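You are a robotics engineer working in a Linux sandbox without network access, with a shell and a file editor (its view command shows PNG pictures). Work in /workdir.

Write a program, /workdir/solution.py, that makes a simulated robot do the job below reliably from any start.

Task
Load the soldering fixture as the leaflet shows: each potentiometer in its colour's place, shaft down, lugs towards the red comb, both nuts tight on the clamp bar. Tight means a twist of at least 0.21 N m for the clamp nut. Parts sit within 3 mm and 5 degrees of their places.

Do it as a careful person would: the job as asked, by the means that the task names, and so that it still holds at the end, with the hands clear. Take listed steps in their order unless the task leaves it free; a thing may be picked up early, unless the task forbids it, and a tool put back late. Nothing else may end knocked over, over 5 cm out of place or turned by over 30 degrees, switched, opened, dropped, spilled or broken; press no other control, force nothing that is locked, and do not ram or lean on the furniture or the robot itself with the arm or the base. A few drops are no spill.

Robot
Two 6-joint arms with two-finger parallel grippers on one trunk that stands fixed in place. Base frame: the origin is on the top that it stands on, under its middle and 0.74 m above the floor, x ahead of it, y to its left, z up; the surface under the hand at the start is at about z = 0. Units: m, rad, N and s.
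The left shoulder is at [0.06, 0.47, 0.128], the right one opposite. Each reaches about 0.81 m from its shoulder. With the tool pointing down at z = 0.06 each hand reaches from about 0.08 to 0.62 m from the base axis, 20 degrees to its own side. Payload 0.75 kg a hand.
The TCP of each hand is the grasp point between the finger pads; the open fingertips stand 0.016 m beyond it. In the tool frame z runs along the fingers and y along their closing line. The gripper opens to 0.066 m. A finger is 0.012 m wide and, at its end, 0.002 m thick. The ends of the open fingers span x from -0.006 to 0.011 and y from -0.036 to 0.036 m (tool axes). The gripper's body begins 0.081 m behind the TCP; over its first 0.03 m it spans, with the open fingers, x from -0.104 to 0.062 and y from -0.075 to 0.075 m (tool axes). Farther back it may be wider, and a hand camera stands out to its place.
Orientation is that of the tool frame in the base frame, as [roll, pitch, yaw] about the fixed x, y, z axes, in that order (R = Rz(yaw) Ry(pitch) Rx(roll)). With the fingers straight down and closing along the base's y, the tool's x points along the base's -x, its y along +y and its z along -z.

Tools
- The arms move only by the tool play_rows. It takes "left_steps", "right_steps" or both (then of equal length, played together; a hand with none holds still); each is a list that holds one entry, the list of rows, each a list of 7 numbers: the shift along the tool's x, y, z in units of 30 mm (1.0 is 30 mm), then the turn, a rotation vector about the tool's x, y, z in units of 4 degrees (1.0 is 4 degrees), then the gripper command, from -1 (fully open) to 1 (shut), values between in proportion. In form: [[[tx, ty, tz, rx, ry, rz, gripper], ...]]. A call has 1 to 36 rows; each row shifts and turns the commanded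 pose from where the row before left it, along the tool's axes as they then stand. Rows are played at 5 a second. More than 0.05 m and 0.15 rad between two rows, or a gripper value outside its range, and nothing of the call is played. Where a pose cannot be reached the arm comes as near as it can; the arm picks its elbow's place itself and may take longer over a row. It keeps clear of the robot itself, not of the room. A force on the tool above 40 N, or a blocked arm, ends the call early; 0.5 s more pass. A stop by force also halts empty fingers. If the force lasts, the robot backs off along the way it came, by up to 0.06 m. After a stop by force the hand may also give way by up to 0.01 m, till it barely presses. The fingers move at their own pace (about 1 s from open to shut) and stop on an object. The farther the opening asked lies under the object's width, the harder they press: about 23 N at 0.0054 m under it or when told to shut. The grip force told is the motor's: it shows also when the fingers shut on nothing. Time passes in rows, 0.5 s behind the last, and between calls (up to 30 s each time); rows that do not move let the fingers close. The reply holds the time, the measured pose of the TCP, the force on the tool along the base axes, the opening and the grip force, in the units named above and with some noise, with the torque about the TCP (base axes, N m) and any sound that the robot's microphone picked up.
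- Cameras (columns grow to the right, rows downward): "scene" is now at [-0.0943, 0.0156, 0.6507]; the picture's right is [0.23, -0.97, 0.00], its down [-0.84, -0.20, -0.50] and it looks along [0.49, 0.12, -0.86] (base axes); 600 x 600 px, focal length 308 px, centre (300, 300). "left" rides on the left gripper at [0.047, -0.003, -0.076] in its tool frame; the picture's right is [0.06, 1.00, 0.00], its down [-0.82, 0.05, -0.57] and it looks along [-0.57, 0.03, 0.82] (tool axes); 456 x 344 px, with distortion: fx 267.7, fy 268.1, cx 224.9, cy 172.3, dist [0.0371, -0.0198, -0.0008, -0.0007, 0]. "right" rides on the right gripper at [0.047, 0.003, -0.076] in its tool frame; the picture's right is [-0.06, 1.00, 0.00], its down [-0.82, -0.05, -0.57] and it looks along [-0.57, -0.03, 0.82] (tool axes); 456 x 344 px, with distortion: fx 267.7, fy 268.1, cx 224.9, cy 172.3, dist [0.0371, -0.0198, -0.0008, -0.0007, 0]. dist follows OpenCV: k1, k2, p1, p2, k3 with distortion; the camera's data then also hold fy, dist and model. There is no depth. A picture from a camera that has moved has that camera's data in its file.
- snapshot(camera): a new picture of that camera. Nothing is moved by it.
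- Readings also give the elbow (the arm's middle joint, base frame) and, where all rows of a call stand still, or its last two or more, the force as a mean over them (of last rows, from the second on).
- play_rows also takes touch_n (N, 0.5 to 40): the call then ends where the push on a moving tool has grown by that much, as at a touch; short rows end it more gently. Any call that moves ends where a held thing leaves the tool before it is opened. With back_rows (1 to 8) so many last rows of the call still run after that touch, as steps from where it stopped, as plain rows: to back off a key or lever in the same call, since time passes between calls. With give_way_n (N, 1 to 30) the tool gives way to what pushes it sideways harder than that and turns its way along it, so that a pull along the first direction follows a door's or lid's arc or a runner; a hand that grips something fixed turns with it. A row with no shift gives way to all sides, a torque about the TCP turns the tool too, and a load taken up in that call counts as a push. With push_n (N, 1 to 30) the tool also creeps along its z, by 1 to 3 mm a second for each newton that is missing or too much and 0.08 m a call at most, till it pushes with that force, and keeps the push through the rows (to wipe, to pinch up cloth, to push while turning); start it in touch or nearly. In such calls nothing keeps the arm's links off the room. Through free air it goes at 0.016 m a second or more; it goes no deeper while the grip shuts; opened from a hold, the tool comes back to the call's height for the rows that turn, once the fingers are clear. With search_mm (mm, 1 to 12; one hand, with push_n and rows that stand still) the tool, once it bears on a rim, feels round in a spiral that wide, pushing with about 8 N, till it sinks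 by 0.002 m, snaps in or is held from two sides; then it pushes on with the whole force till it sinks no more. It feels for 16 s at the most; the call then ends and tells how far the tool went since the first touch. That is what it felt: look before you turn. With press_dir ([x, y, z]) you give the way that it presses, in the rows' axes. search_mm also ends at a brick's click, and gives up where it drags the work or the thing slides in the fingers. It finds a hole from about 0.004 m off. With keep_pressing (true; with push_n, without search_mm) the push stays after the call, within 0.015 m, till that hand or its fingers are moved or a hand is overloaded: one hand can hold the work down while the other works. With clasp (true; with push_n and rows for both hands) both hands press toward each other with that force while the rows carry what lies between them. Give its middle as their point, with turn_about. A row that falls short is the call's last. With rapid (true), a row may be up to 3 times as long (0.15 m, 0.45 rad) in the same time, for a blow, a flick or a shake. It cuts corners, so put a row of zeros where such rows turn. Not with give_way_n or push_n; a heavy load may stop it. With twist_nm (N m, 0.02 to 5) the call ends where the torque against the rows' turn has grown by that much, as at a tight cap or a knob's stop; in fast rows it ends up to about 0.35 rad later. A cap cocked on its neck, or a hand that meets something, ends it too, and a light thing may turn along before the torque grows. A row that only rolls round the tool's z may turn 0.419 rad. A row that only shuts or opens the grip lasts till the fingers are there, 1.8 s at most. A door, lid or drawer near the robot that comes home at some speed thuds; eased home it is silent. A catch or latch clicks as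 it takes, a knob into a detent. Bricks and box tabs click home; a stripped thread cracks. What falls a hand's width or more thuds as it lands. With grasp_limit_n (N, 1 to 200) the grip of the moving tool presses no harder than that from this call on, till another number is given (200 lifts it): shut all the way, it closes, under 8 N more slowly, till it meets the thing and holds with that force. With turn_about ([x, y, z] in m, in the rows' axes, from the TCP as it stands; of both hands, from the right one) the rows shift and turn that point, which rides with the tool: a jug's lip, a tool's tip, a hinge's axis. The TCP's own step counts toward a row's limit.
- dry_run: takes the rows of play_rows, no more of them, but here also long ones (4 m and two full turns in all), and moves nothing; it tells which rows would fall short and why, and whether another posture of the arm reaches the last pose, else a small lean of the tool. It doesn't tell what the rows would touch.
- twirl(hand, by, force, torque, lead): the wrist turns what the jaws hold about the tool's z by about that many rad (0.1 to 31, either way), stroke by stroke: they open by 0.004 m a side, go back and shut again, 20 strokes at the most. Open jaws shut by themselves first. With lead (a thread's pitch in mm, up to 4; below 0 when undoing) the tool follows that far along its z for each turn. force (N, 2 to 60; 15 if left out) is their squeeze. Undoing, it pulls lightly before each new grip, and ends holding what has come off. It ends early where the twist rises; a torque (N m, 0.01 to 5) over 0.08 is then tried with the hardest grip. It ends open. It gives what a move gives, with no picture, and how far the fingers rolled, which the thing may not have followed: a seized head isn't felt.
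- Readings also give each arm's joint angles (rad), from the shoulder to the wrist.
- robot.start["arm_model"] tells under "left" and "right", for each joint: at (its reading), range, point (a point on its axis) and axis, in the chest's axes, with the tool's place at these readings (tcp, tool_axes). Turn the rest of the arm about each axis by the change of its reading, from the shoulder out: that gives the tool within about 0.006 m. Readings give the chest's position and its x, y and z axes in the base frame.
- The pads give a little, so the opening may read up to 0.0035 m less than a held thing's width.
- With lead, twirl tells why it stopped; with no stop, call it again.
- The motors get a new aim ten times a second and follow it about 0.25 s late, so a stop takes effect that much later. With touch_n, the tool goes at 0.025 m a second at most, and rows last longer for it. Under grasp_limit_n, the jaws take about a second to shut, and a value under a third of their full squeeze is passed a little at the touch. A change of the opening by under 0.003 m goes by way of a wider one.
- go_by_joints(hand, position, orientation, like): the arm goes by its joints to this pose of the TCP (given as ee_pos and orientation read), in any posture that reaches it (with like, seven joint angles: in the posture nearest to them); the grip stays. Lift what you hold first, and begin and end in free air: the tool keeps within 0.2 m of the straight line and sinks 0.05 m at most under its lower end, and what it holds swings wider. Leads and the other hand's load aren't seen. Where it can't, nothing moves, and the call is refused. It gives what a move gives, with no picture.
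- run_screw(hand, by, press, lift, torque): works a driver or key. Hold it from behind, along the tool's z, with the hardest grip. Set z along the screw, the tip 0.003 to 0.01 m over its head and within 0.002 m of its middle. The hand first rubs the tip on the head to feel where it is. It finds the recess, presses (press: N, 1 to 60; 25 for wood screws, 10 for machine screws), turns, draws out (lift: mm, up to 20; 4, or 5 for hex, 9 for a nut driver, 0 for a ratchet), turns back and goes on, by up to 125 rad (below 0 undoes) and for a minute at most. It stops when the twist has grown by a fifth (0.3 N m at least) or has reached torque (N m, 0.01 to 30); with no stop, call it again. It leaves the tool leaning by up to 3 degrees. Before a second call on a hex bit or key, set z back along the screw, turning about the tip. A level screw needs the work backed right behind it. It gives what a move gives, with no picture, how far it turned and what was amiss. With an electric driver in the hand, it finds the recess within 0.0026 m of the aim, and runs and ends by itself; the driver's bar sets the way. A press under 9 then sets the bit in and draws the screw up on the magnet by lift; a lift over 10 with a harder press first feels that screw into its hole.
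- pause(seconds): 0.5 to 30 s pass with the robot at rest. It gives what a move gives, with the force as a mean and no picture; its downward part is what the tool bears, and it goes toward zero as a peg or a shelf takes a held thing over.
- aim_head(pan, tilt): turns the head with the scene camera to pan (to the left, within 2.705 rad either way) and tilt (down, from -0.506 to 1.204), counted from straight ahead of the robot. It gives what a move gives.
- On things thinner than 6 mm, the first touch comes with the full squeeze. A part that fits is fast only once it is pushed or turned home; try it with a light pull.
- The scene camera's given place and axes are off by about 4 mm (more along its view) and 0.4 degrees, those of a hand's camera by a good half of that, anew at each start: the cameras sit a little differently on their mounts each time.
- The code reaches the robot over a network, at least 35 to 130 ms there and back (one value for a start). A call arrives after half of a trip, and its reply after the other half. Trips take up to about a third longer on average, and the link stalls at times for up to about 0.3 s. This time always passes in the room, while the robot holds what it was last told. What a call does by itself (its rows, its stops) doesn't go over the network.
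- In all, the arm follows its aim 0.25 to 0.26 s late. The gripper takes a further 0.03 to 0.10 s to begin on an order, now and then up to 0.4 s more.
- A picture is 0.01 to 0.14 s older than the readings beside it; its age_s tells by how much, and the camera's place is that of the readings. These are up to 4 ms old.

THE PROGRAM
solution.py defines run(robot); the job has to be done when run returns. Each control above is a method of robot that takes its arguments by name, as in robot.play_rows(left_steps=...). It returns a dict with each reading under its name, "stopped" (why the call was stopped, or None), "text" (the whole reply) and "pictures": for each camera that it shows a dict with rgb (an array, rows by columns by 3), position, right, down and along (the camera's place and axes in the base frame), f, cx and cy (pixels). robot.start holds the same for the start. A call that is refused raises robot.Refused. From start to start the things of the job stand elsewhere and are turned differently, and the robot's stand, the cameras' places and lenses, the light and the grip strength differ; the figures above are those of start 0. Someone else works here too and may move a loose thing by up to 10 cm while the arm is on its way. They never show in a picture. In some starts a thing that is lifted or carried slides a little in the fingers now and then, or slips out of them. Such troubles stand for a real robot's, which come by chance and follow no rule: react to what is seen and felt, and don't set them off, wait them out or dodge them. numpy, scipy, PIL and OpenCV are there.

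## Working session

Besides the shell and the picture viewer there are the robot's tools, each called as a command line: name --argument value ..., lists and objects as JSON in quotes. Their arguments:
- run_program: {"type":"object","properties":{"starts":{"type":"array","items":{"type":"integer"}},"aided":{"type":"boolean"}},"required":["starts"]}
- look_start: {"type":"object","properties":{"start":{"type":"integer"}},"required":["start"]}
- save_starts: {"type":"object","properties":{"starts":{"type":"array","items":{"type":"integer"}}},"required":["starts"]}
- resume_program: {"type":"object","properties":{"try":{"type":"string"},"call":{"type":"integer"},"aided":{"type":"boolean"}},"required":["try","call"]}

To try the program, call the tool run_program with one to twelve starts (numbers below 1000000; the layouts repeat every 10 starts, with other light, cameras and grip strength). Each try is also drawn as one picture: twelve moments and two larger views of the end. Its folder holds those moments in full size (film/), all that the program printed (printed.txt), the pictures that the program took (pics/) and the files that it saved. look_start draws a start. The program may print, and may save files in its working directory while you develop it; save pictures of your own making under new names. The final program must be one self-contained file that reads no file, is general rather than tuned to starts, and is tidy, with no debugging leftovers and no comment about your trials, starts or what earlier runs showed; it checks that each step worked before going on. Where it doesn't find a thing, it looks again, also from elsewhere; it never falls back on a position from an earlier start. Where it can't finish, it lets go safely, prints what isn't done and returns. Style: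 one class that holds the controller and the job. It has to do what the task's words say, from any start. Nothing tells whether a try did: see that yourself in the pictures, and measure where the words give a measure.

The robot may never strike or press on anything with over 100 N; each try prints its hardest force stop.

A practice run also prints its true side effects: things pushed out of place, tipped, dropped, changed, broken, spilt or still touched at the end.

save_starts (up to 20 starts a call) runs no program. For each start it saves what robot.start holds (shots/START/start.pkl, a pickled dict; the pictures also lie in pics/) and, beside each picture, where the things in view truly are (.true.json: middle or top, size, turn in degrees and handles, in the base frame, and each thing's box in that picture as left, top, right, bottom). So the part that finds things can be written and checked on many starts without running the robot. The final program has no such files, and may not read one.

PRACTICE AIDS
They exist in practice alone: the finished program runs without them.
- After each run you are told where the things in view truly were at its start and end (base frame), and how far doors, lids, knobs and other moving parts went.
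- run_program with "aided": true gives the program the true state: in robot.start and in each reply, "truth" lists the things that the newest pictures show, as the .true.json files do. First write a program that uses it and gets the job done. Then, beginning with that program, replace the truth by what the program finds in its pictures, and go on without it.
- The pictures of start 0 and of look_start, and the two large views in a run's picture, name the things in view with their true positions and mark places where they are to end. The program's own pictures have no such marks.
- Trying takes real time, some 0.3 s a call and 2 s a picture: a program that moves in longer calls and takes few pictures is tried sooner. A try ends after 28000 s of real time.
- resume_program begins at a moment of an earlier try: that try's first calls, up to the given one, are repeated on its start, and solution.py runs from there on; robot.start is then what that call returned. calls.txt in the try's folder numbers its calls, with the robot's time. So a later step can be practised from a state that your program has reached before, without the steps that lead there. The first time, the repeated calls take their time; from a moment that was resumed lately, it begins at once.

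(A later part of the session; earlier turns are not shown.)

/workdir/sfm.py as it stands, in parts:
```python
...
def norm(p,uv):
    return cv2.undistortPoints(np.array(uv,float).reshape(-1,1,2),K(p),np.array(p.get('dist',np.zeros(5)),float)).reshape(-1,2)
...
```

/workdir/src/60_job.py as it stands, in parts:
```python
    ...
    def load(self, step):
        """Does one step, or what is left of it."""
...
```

View /workdir/runs/059_start91/film.png

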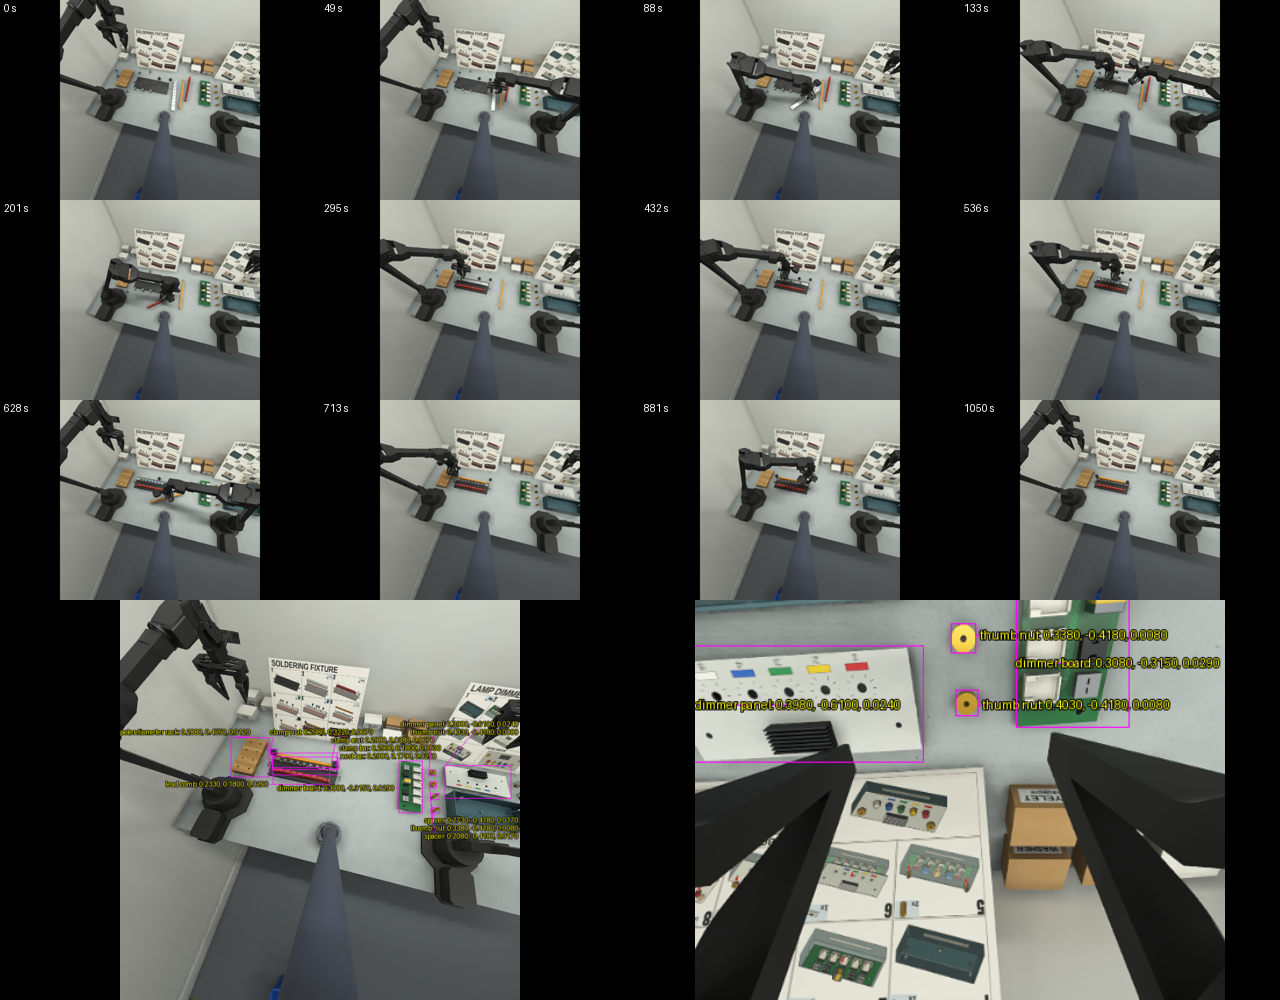

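```bash
cd /workdir && cp solution.py final_059.py && ls runs/059_start91 runs/059_start91/film && ls runs/059_start91/pics | tail -12 && cat pt.py && cat src/60_job.py
```

```text
runs/059_start91:
calls.txt
film
film.png
pics
printed.txt
solution.py

runs/059_start91/film:
00_0s.png
01_49s.png
02_88s.png
03_133s.png
04_201s.png
05_295s.png
06_432s.png
07_536s.png
08_628s.png
09_713s.png
10_881s.png
11_1050s.png
649_left.json
649_left.png
705_left.json
705_left.png
718_left.json
718_left.png
729_left.json
729_left.png
731_left.json
731_left.png
733_left.json
733_left.png
import sys,cv2,glob,numpy as np
# pt.py cols run idx ... ; scene pictures are cropped
cols=int(sys.argv[1]);run=sys.argv[2].replace('_','_start');ims=[]
for a in sys.argv[3:]:
  for p in sorted(glob.glob(f'runs/{run}/pics/{int(a):03d}_*.png'))[:1]:
    im=cv2.imread(p)
    if 'scene' in p: im=im[170:395,130:430]
    im=cv2.resize((255*(im/255)**0.75).astype(np.uint8),(400,300),interpolation=cv2.INTER_CUBIC);cv2.putText(im,a,(5,15),0,0.5,(0,255,255),1);ims.append(im)
while len(ims)%cols: ims.append(ims[0]*0)
cv2.imwrite('tmp.jpg',np.vstack([np.hstack(ims[i:i+cols]) for i in range(0,len(ims),cols)]))

    # ------------------------------------------------------------------ the job

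    @staticmethod
    def steps():
        """The leaflet's steps: the part, what it sits on and how, the height at which it enters, the tool's most lean."""
        def step(label, kind, base, place, rise, yaws=(0,), lean=30):
            seats = [frame(np.multiply(place, MM), (0, 0, yaw * DEG)) for yaw in yaws]
            return SimpleNamespace(label=label, kind=kind, base=base, seats=seats, rise=rise * MM, lean=lean,
                                   part=None, seat=None, turned=0, done=False)
        clamp_seat, stud = NEST_TOP + POT_TOP - SHAFT, STUD_TOP - PLATE_TOP
        nut_seat = clamp_seat + CLAMP_TOP
        listed = [step("the nest bar", "nest", "plate", (0, 0, PLATE_TOP), stud),
                  step("the comb", "comb", "plate", (0, PIN_Y, PLATE_TOP), PIN_TOP - PLATE_TOP, (0, 180))]
        listed += [step(f"the {colour} potentiometer for place {k + 1}", colour, "nest", (x, 0, NEST_TOP - SHAFT), SHAFT, lean=50)
                   for colour in COLOURS for k, x in enumerate(PLACES_X) if PLACE_COLOURS[k] == colour]
        listed.append(step("the clamp bar", "clamp", "nest", (0, 0, clamp_seat), stud - clamp_seat, (0, 180)))
        left, right = (step(f"the {side} nut", "nut", "nest", (-s * STUD_X, 0, nut_seat), stud - nut_seat, range(0, 360, 90), 0)
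                       for side, s in SIDE.items())
        return listed + [left, right, SimpleNamespace(label="tightening the nuts", kind="twist", nuts=(right, left), done=False)]

    def open_step(self):
        return next((step for step in self.todo if not step.done), None)

    def find_fixture(self):
        """Finds the fixture and all about it, if need be with the arms out of the way and the head turned."""
        start = self.note(self.robot.start)
        for hand in SIDE:
            self.fit_fingers(self.make_view(hand, start["pictures"][hand]))
        view = self.make_view("scene", start["pictures"]["scene"])
        gazes = [(0.25, 0.85), (-0.15, 1.05), (0.65, 1.05), (0.25, 1.05)]
        while not self.find_block(view, "plate"):
            if not gazes:
                raise RuntimeError("the fixture's plate is not in sight")
            self.park_both()
            pan, tilt = gazes.pop()
            self.note(self.robot.aim_head(pan=pan, tilt=tilt))
            view = self.view("scene")
        self.put("plate", "plate", self.pose("plate"), [0] * 6)
        self.find_leaflet(view)
        self.find_block(view, "rack")
        self.park_both()
        self.survey()

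    def loose(self, *kinds):
        return [name for name in self.named(*kinds) if not self.things[name].seated]

    def tries(self, name):
        """How often a part has been gone for where it lies."""
        return sum(np.linalg.norm(place - self.pose(name)[:2, 3]) < 0.03 for place in self.tried)

    def choose(self, kind):
        """The loose part of a kind to take next: one that lies on the fixture, else one little tried and near."""
        if not self.loose(kind):
            self.seek(kind)
        name = min(self.loose(kind), key=lambda name: (self.tries(name) - 2 * self.on_fixture(name),
                                                       np.linalg.norm((self.pose(name) - self.tool("left"))[:2, 3])))
        self.tried.append(self.pose(name)[:2, 3])
        return name

    def fetch(self, step):
        """Takes up a part for a step, by way of the table if it must be turned over or handed across."""
        name = None
        for _ in range(10):
            if name not in self.things:
                name = self.choose(step.kind)
            if name in self.unexamined():
                self.examine(name)
            if move := self.plan(name, step):
                self.carry_out(name, move)
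                if move.seat is not None:
                    return name, move.seat
            elif not (other := self.blocker(name, step)):
                self.grab(name)
            elif other in self.unexamined():
                self.examine(other)
            elif self.things[other].kind == step.kind and not self.tries(other):
                name = other
            else:
                self.move_aside(other)
        raise RuntimeError(f"{step.label} does not come to hand")

    def adopt(self, step):
        """Takes a loose part that a close look shows to sit on this step's seat as loaded."""
        for name in self.loose(step.kind):
            if name in self.things and (name in BARS or self.on_fixture(name)):
                if name in self.unexamined():
                    self.examine(name)
                for seat in step.seats:
                    if self.sits(name, step, seat):
                        self.note_seated(name, step, seat)
                        return True
        return False

    def load(self, step):
        """Does one step, or what is left of it."""
        if not step.part and not self.loose(step.kind):
            self.seek(step.kind)
        if step.kind == "nut" and step.part:
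            self.visit_nut(step)
        elif step.kind == "nut" or not self.adopt(step):
            self.clear_fixture(step)
            name, seat = self.fetch(step)
            self.insert(name, step, seat)
            if step.kind == "nut":
                self.start_nut(name, step)
                self.grip("left", self.wide(name))
            else:
                self.seat(name, step, seat)
        if step.kind == "nut":
            self.run_down(step)
        step.done = True

    def inspect(self, *kinds):
        """The steps of these kinds whose parts, seen from close by along the fixture, do not sit right."""
        steps, best = [step for step in self.todo if step.kind in kinds], Counter()
        for step in steps:
            self.note_seated(step.part, step, step.seat)
        self.park("right")
        for x in (-95, 0, 95):
            self.face("left", apply(self.pose("plate"), (x * MM, 0, 0.04)), 0.16, (0, -30, 30, -60), skip=list(self.things))
            best |= self.look([self.view("left")])
        return [step for step in steps if best[step.part] < self.MATCH or not self.sits(step.part, step, step.seat)]

    def on_fixture(self, name):
        x, y, _ = apply(inverse(self.pose("plate")) @ self.pose(name), self.shapes[self.things[name].kind].cloud).T / MM
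        return np.any((np.abs(x) < 158) & (-76 < y) & (y < 22))

    def clear_fixture(self, step):
        """Takes loose parts that have come to lie on the fixture to the table, the highest first, but for those that
        this step uses or that close looks keep missing. Before the clamp bar covers the potentiometers, it checks them all."""
        for name in sorted(self.loose(*set(WIDTH) - ({step.kind} - {"clamp"})), key=lambda name: -self.pose(name)[2, 3]):
            if name in self.unexamined() and self.on_fixture(name) and self.tries(name) > 2:
                self.forget(name)
            elif name in self.things and self.on_fixture(name):
                self.tried.append(self.pose(name)[:2, 3])
                self.move_aside(name)
        if step.kind == "clamp" and (wrong := self.inspect(*COLOURS)):
            for each in wrong:
                self.unseat(each)
            raise RuntimeError(f"{wrong[0].label} does not sit right")

    def free_hand(self, hand):
        """After a trouble: opens an empty hand, sets down what a hand still holds, and lifts it clear."""
        arm, name = self.arms[hand], self.load_of(hand)
        if name and arm.opening < 5 * MM:
            self.forget(name)
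        elif name:
            self.set_aside(name)
        if arm.grip > 0.99:
            self.grip(hand, max(arm.opening + 0.008, 0.025))
        if (low := 0.11 - self.tool(hand)[2, 3]) > 0:
            self.lift(hand, low)

    def recover(self):
        """Frees both hands and looks over the bench anew."""
        self.note(self.robot.pause(seconds=1))
        for hand in SIDE:
            self.free_hand(hand)
        self.park_both()
        self.survey()

    def advance(self):
        """Does the next thing that is open."""
        step = self.open_step()
        if self.uncalibrated:
            self.calibrate(self.uncalibrated[0])
            self.uncalibrated.pop(0)
        elif step.kind == "twist":
            self.tighten_both(step.nuts)
            step.done = True
        else:
            self.load(step)

    def work(self):
        """The whole job. A trouble is met by freeing the hands, looking again and going on from what is found."""
        troubles, upset = defaultdict(list), False
        self.find_fixture()
        while self.open_step() and len(self.setbacks) < 15:
            try:
                if upset:
                    self.recover()
                upset = False
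                self.advance()
            except (RuntimeError, self.robot.Refused) as trouble:
                print("trouble:", trouble)
                troubles[sum(step.done for step in self.todo)].append(self.goal)
                upset = True
            self.setbacks = troubles[sum(step.done for step in self.todo)]
        if not self.open_step():
            for step in self.inspect("clamp", "nut"):
                step.done = False

    def finish(self):
        """Leaves the hands empty and clear, and tells what is not done."""
        for action, hand in product((self.free_hand, self.park), ("right", "left")):
            try:
                action(hand)
            except (RuntimeError, self.robot.Refused) as trouble:
                print("trouble:", trouble)
        undone = dict.fromkeys(step.label for step in self.todo if not step.done)
        print("Not done: " + ", ".join(undone) if undone else "The fixture is loaded and both nuts are tight.")


def run(robot):
    loader = FixtureLoader(robot)
    try:
        loader.work()
    except (RuntimeError, robot.Refused) as trouble:
        print("trouble:", trouble)
    loader.finish()
```

```bash
cd /workdir && cat > insp.py <<'E'
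import sys,glob,json,cv2,numpy as np
rows=[]
for s in sys.argv[2:]:
    d=f'runs/{sys.argv[1]}_start{s}/pics'
    fs=sorted(glob.glob(d+'/*_left.json'),key=lambda p:int(p.split('/')[-1].split('_')[0]))
    P=np.array([json.load(open(f))['position'] for f in fs])
    last=P[-3:]
    sc=[np.linalg.norm(P[i:i+3]-last,axis=1).sum() for i in range(len(fs)-5)]
    good=[i for i in range(len(sc)) if sc[i]<min(sc)+0.02]
    i=good[-1]
    print(s,[f.split('/')[-1] for f in fs[i:i+3]],round(sc[i],3))
    ims=[]
    for f in fs[i:i+3]+[fs[-2]]:
        im=cv2.imread(f.replace('.json','.png'))
        im=cv2.resize((255*(im/255)**0.75).astype(np.uint8),(400,300),interpolation=cv2.INTER_CUBIC)
        cv2.putText(im,s,(5,15),0,0.5,(0,255,255),1);ims.append(im)
    rows.append(np.hstack(ims))
cv2.imwrite('tmpA.jpg',np.vstack(rows[:5]))
if len(rows)>5: cv2.imwrite('tmpB.jpg',np.vstack(rows[5:]))
E
python insp.py 059 91 92 93 94 95 96 97 98 99 300
```

```text
91 ['406_left.json', '408_left.json', '432_left.json'] 0.197
92 ['459_left.json', '461_left.json', '463_left.json'] 0.195
93 ['493_left.json', '495_left.json', '497_left.json'] 0.073
94 ['448_left.json', '450_left.json', '453_left.json'] 0.178
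95 ['462_left.json', '464_left.json', '466_left.json'] 0.004
96 ['814_left.json', '816_left.json', '818_left.json'] 0.009
97 ['403_left.json', '405_left.json', '407_left.json'] 0.203
98 ['438_left.json', '440_left.json', '442_left.json'] 0.195
99 ['575_left.json', '577_left.json', '579_left.json'] 0.189
300 ['390_left.json', '392_left.json', '394_left.json'] 0.004
```

View /workdir/tmpA.jpg

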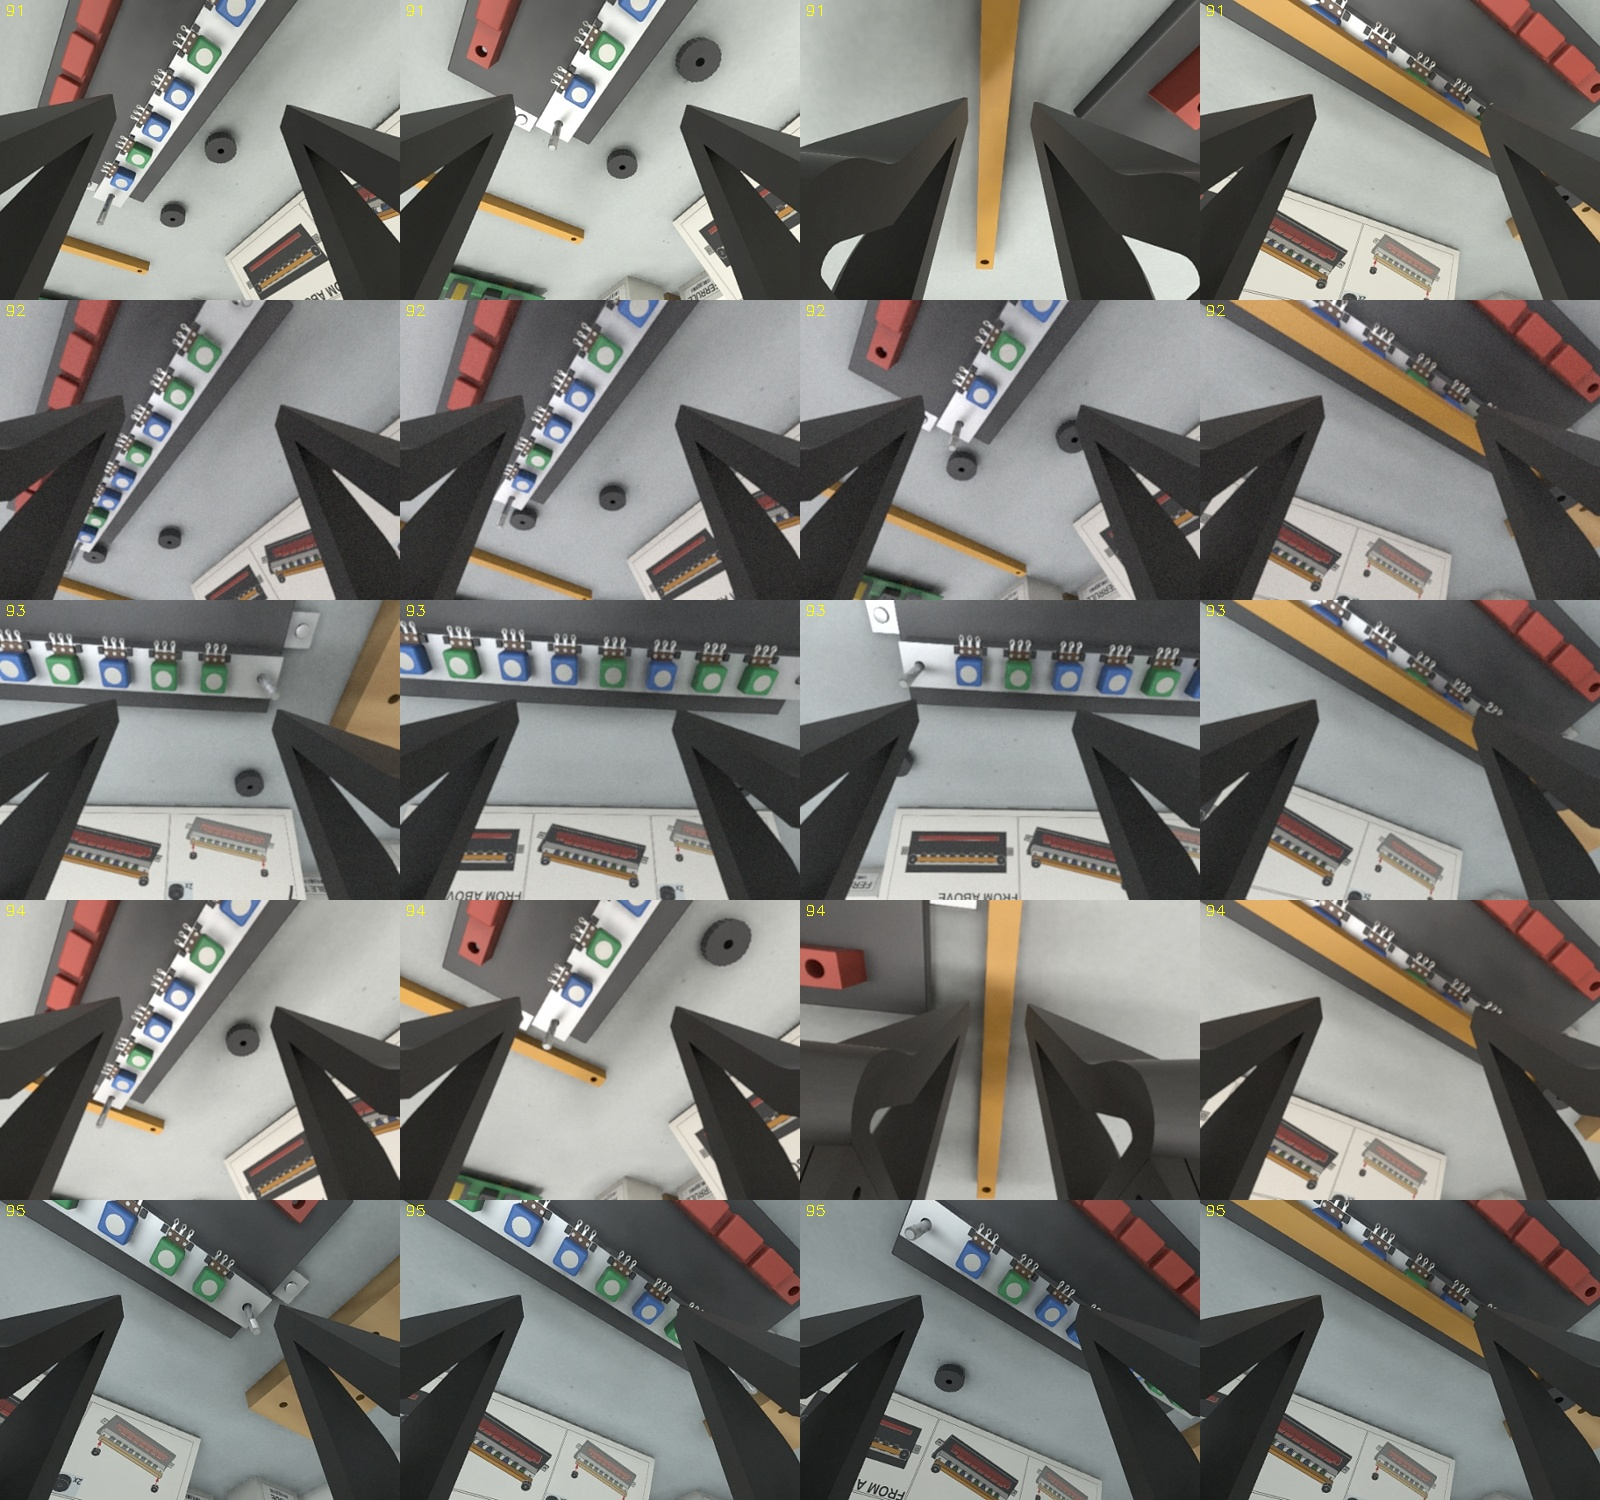

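View /workdir/tmpB.jpg

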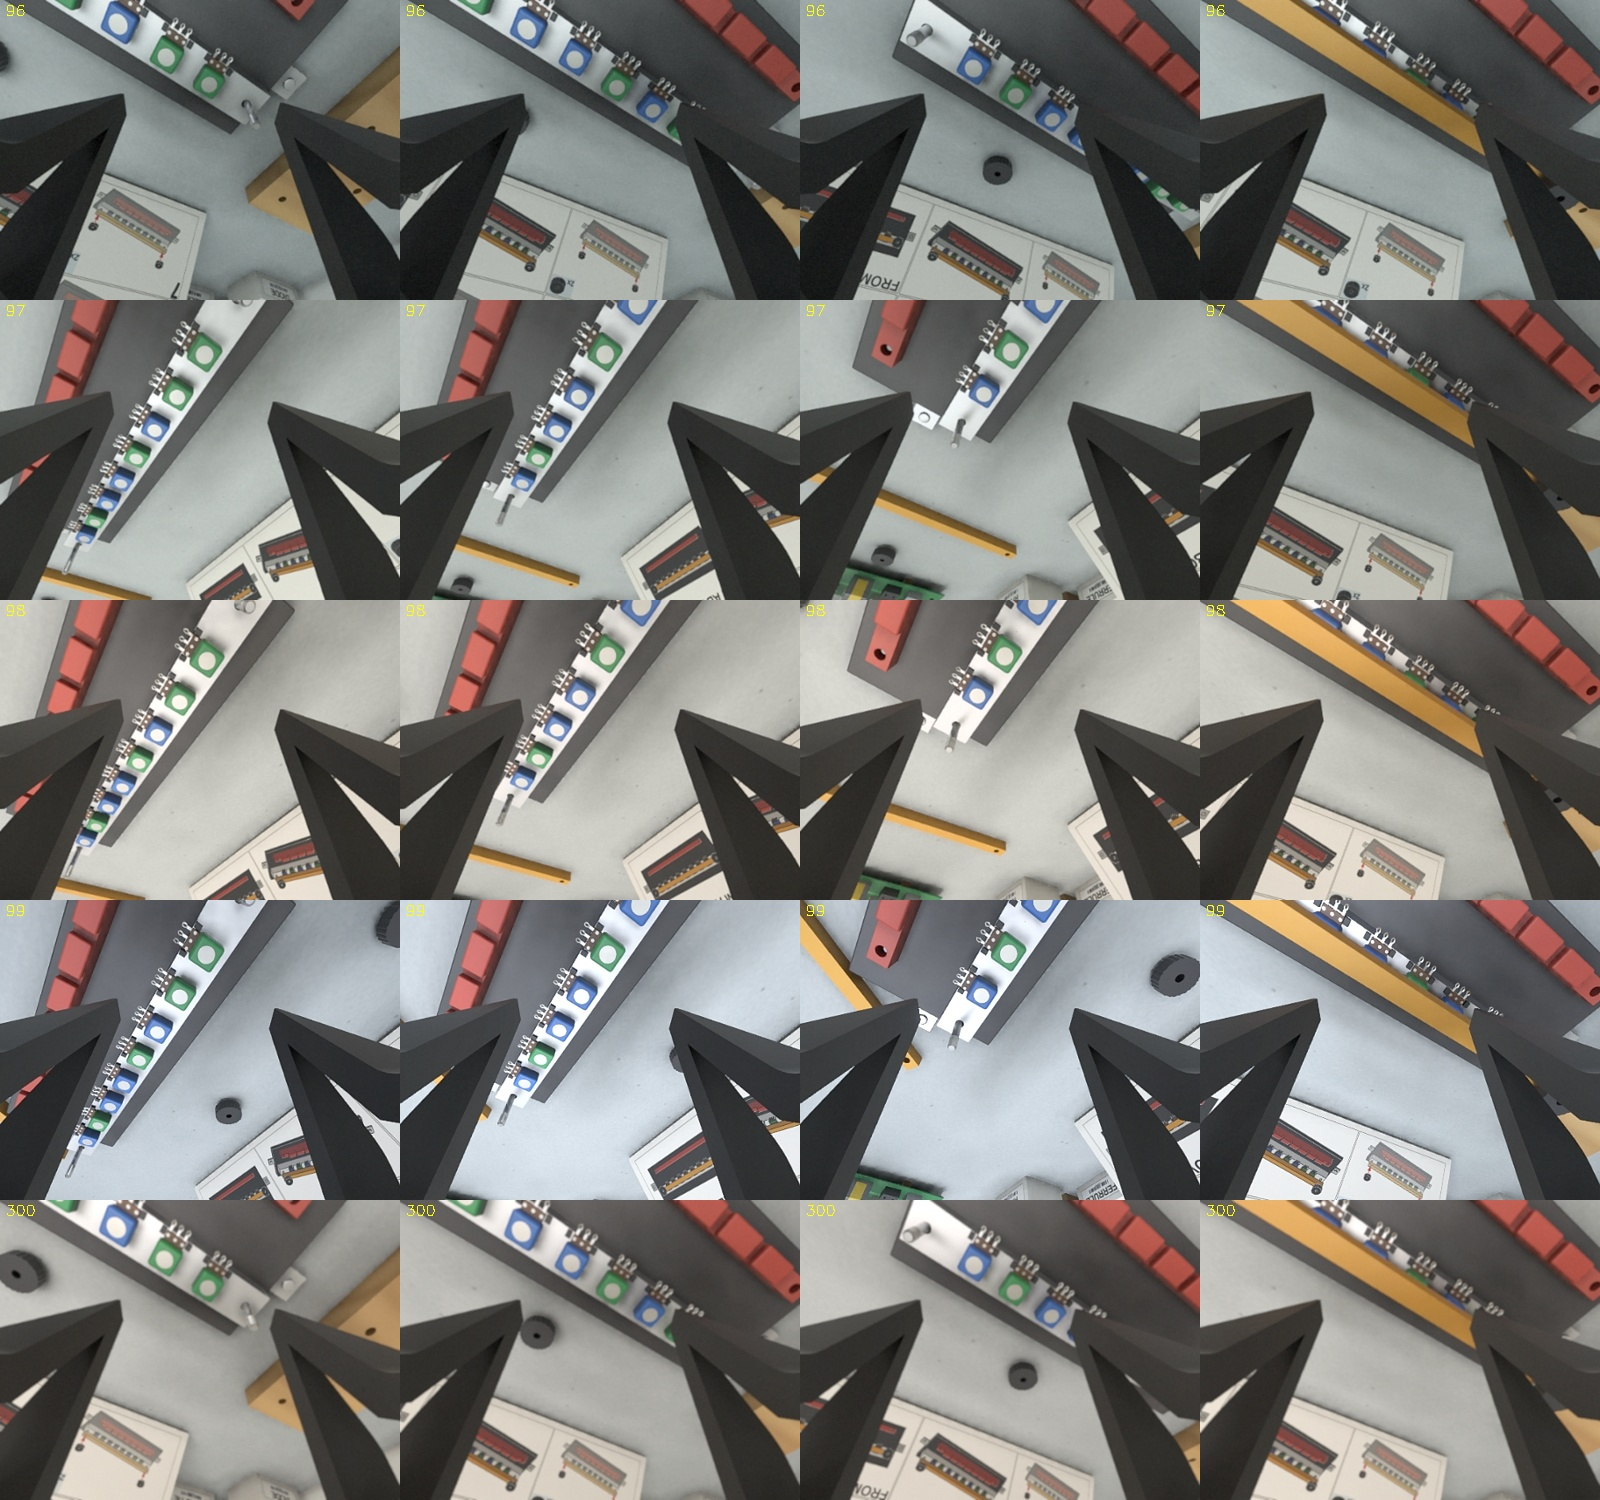

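```bash
cd /workdir && python - <<'E'
import cv2,numpy as np,glob
ims=[]
for s,i in ((91,404),(94,446)):
    fs=sorted(glob.glob(f'runs/059_start{s}/pics/*_left.png'))
    f=min(fs,key=lambda p:abs(int(p.split('/')[-1][:3])-i)); print(f)
    ims.append(cv2.imread(f))
cv2.imwrite('tmp.jpg',np.hstack(ims))
E
tail -42 runs/059_start91/calls.txt | cut -c1-220; for s in 91 92 93 94 95 96 97 98 99 300; do echo $s $(grep -ciE "thud|crack" runs/059_start$s/calls.txt) $(grep -c "left the tool" runs/059_start$s/calls.txt); done; grep -n "def tighten_both" -A45 src/50_handle.py | head -120
```

```text
runs/059_start91/pics/403_left.png
runs/059_start94/pics/446_left.png
645 994.8 s play_rows
646 995.6 s play_rows
647 996.3 s play_rows
648 997.1 s play_rows
649 997.9 s play_rows
650 998.6 s play_rows
651 999.4 s play_rows
652 1000.2 s play_rows
653 1000.9 s play_rows
654 1001.7 s play_rows
655 1002.7 s play_rows
656 1004.2 s play_rows
657 1007.0 s play_rows
658 1007.1 s snapshot
659 1009.0 s play_rows
660 1011.2 s play_rows
661 1012.1 s play_rows
662 1012.9 s play_rows
663 1013.9 s play_rows
664 1014.8 s play_rows
665 1015.8 s play_rows
666 1016.6 s play_rows
667 1017.4 s play_rows
668 1018.4 s play_rows
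669 1020.0 s play_rows
670 1026.0 s play_rows
671 1026.1 s snapshot
672 1028.4 s play_rows
673 1030.8 s play_rows
674 1032.3 s play_rows
675 1033.3 s play_rows
676 1034.1 s play_rows
677 1035.5 s play_rows
678 1037.0 s play_rows
679 1040.3 s play_rows
680 1041.5 s play_rows
681 1041.5 s snapshot
682 1043.8 s play_rows
683 1043.8 s snapshot
684 1046.0 s play_rows
685 1046.0 s snapshot
686 1050.1 s play_rows
91 0 0
92 0 0
93 0 0
94 0 0
95 0 0
96 0 0
97 0 0
98 0 0
99 0 0
300 0 0
528:    def tighten_both(self, nuts):
529-        """Tightens the nuts in turn till one stays as it is. The first tips the bar, so it is eased for the second."""
530-        self.tighten(nuts[0])
531-        self.grip_nut(nuts[0], -self.EASING)
532-        self.roll("left", -self.EASING / 2)
533-        self.grip("left", self.wide(nuts[0].part))
534-        for count in range(1, 8):
535-            self.lift("left", 0.028)
536-            if self.tighten(nuts[count % 2]) < 1.2 and count > 2:
537-                return self.lift("left", 0.028)
538-        raise RuntimeError("the nuts do not stay tight")
```

View /workdir/tmp.jpg

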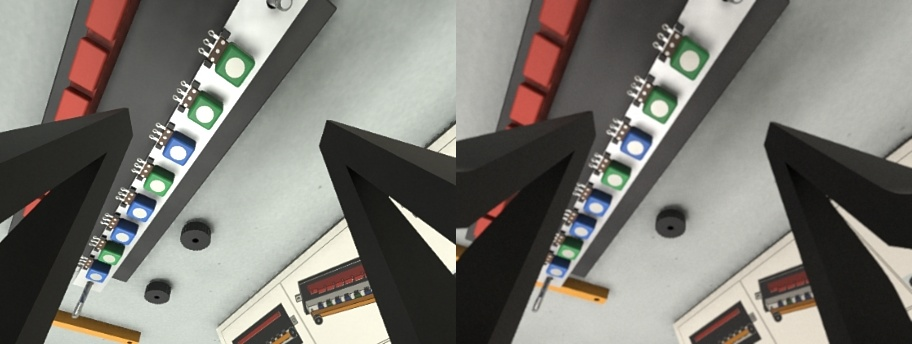

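```bash
cd /workdir && cmp solution.py runs/059_start91/solution.py && echo same; grep -nE "open\(|imwrite|imread|pickle|truth|np\.load|np\.save|TODO|debug|print\(" solution.py; grep -nE "^(class|import|from) " solution.py; grep -niE "trial|earlier run|start [0-9]|layout" solution.py; awk 'length>130' solution.py | wc -l; sed -n 1,30p solution.py; grep -h "trouble" runs/059_start*/printed.txt | sed 's/row [0-9]*/row n/' | sort | uniq -c
```

```text
same
1496:                print("trouble:", trouble)
2279:                print("trouble:", trouble)
2293:                print("trouble:", trouble)
2295:        print("Not done: " + ", ".join(undone) if undone else "The fixture is loaded and both nuts are tight.")
2303:        print("trouble:", trouble)
7:from collections import Counter, defaultdict, namedtuple
8:from contextlib import suppress
9:from functools import lru_cache
10:from itertools import islice, product, takewhile
11:from types import SimpleNamespace
13:import cv2
14:import numpy as np
15:from scipy.sparse.csgraph import dijkstra
16:from scipy.spatial import ConvexHull
17:from scipy.spatial.transform import Rotation
352:class FixtureLoader:
0
"""Load the soldering fixture: nest bar, comb, eight potentiometers, clamp bar and two nuts.

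The arms' readings are too coarse for these fits, so one Kalman state holds the arms' calibration,
the cameras' mounts and the pose of every part, and each picture refines it by matching the parts'
outlines. The joints are driven against their friction to the angles that this state asks for.
"""
from collections import Counter, defaultdict, namedtuple
from contextlib import suppress
from functools import lru_cache
from itertools import islice, product, takewhile
from types import SimpleNamespace

import cv2
import numpy as np
from scipy.sparse.csgraph import dijkstra
from scipy.spatial import ConvexHull
from scipy.spatial.transform import Rotation

MM = 0.001
DEG = np.pi / 180
SIDE = {"left": 1, "right": -1}
UPPER_ARM, ELBOW_OFFSET, FOREARM, WRIST_TO_TCP = 0.3, 0.05955, 0.3, 0.1997
FULL_OPENING = 0.066
GAMMA = 1.6  # an edge lies true in about linear light, where the cameras blur it
LIFTING_REACH, LOWERING_REACH = 0.51, 0.56  # from the shoulder, with the heavy nest bar

# Fixture frame, in mm: origin on the table midway between the studs, x along the bars, -y to the comb.
PLATE_TOP, STUD_X, STUD_TOP = 12, 142, 67
PIN_X, PIN_Y, PIN_TOP = 124, -65.4, 24
NEST_TOP, SHAFT, POT_TOP, CLAMP_TOP = 22, 20, 32, 14
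      1 trouble: a blue part was not where it had been seen
      3 trouble: a green part was not where it had been seen
      1 trouble: the blue part has been moved
      1 trouble: the blue part has shifted in the fingers
      1 trouble: the clamp part has been moved
      2 trouble: the fingers met something above the green part
      1 trouble: the fingers met something above the nut part
      3 trouble: the green part has been moved
      1 trouble: the green part has shifted in the fingers
      1 trouble: the green potentiometer for place 2 did not go in
      3 trouble: the left arm stopped: stopped in row n (left hand): the held thing left the tool; the commanded pose is now the measured one
      1 trouble: the nest part has been moved
      2 trouble: the right arm stopped: stopped in row n (right hand): the held thing left the tool; the commanded pose is now the measured one
      1 trouble: the right nut has slid off the wrist's axis
```

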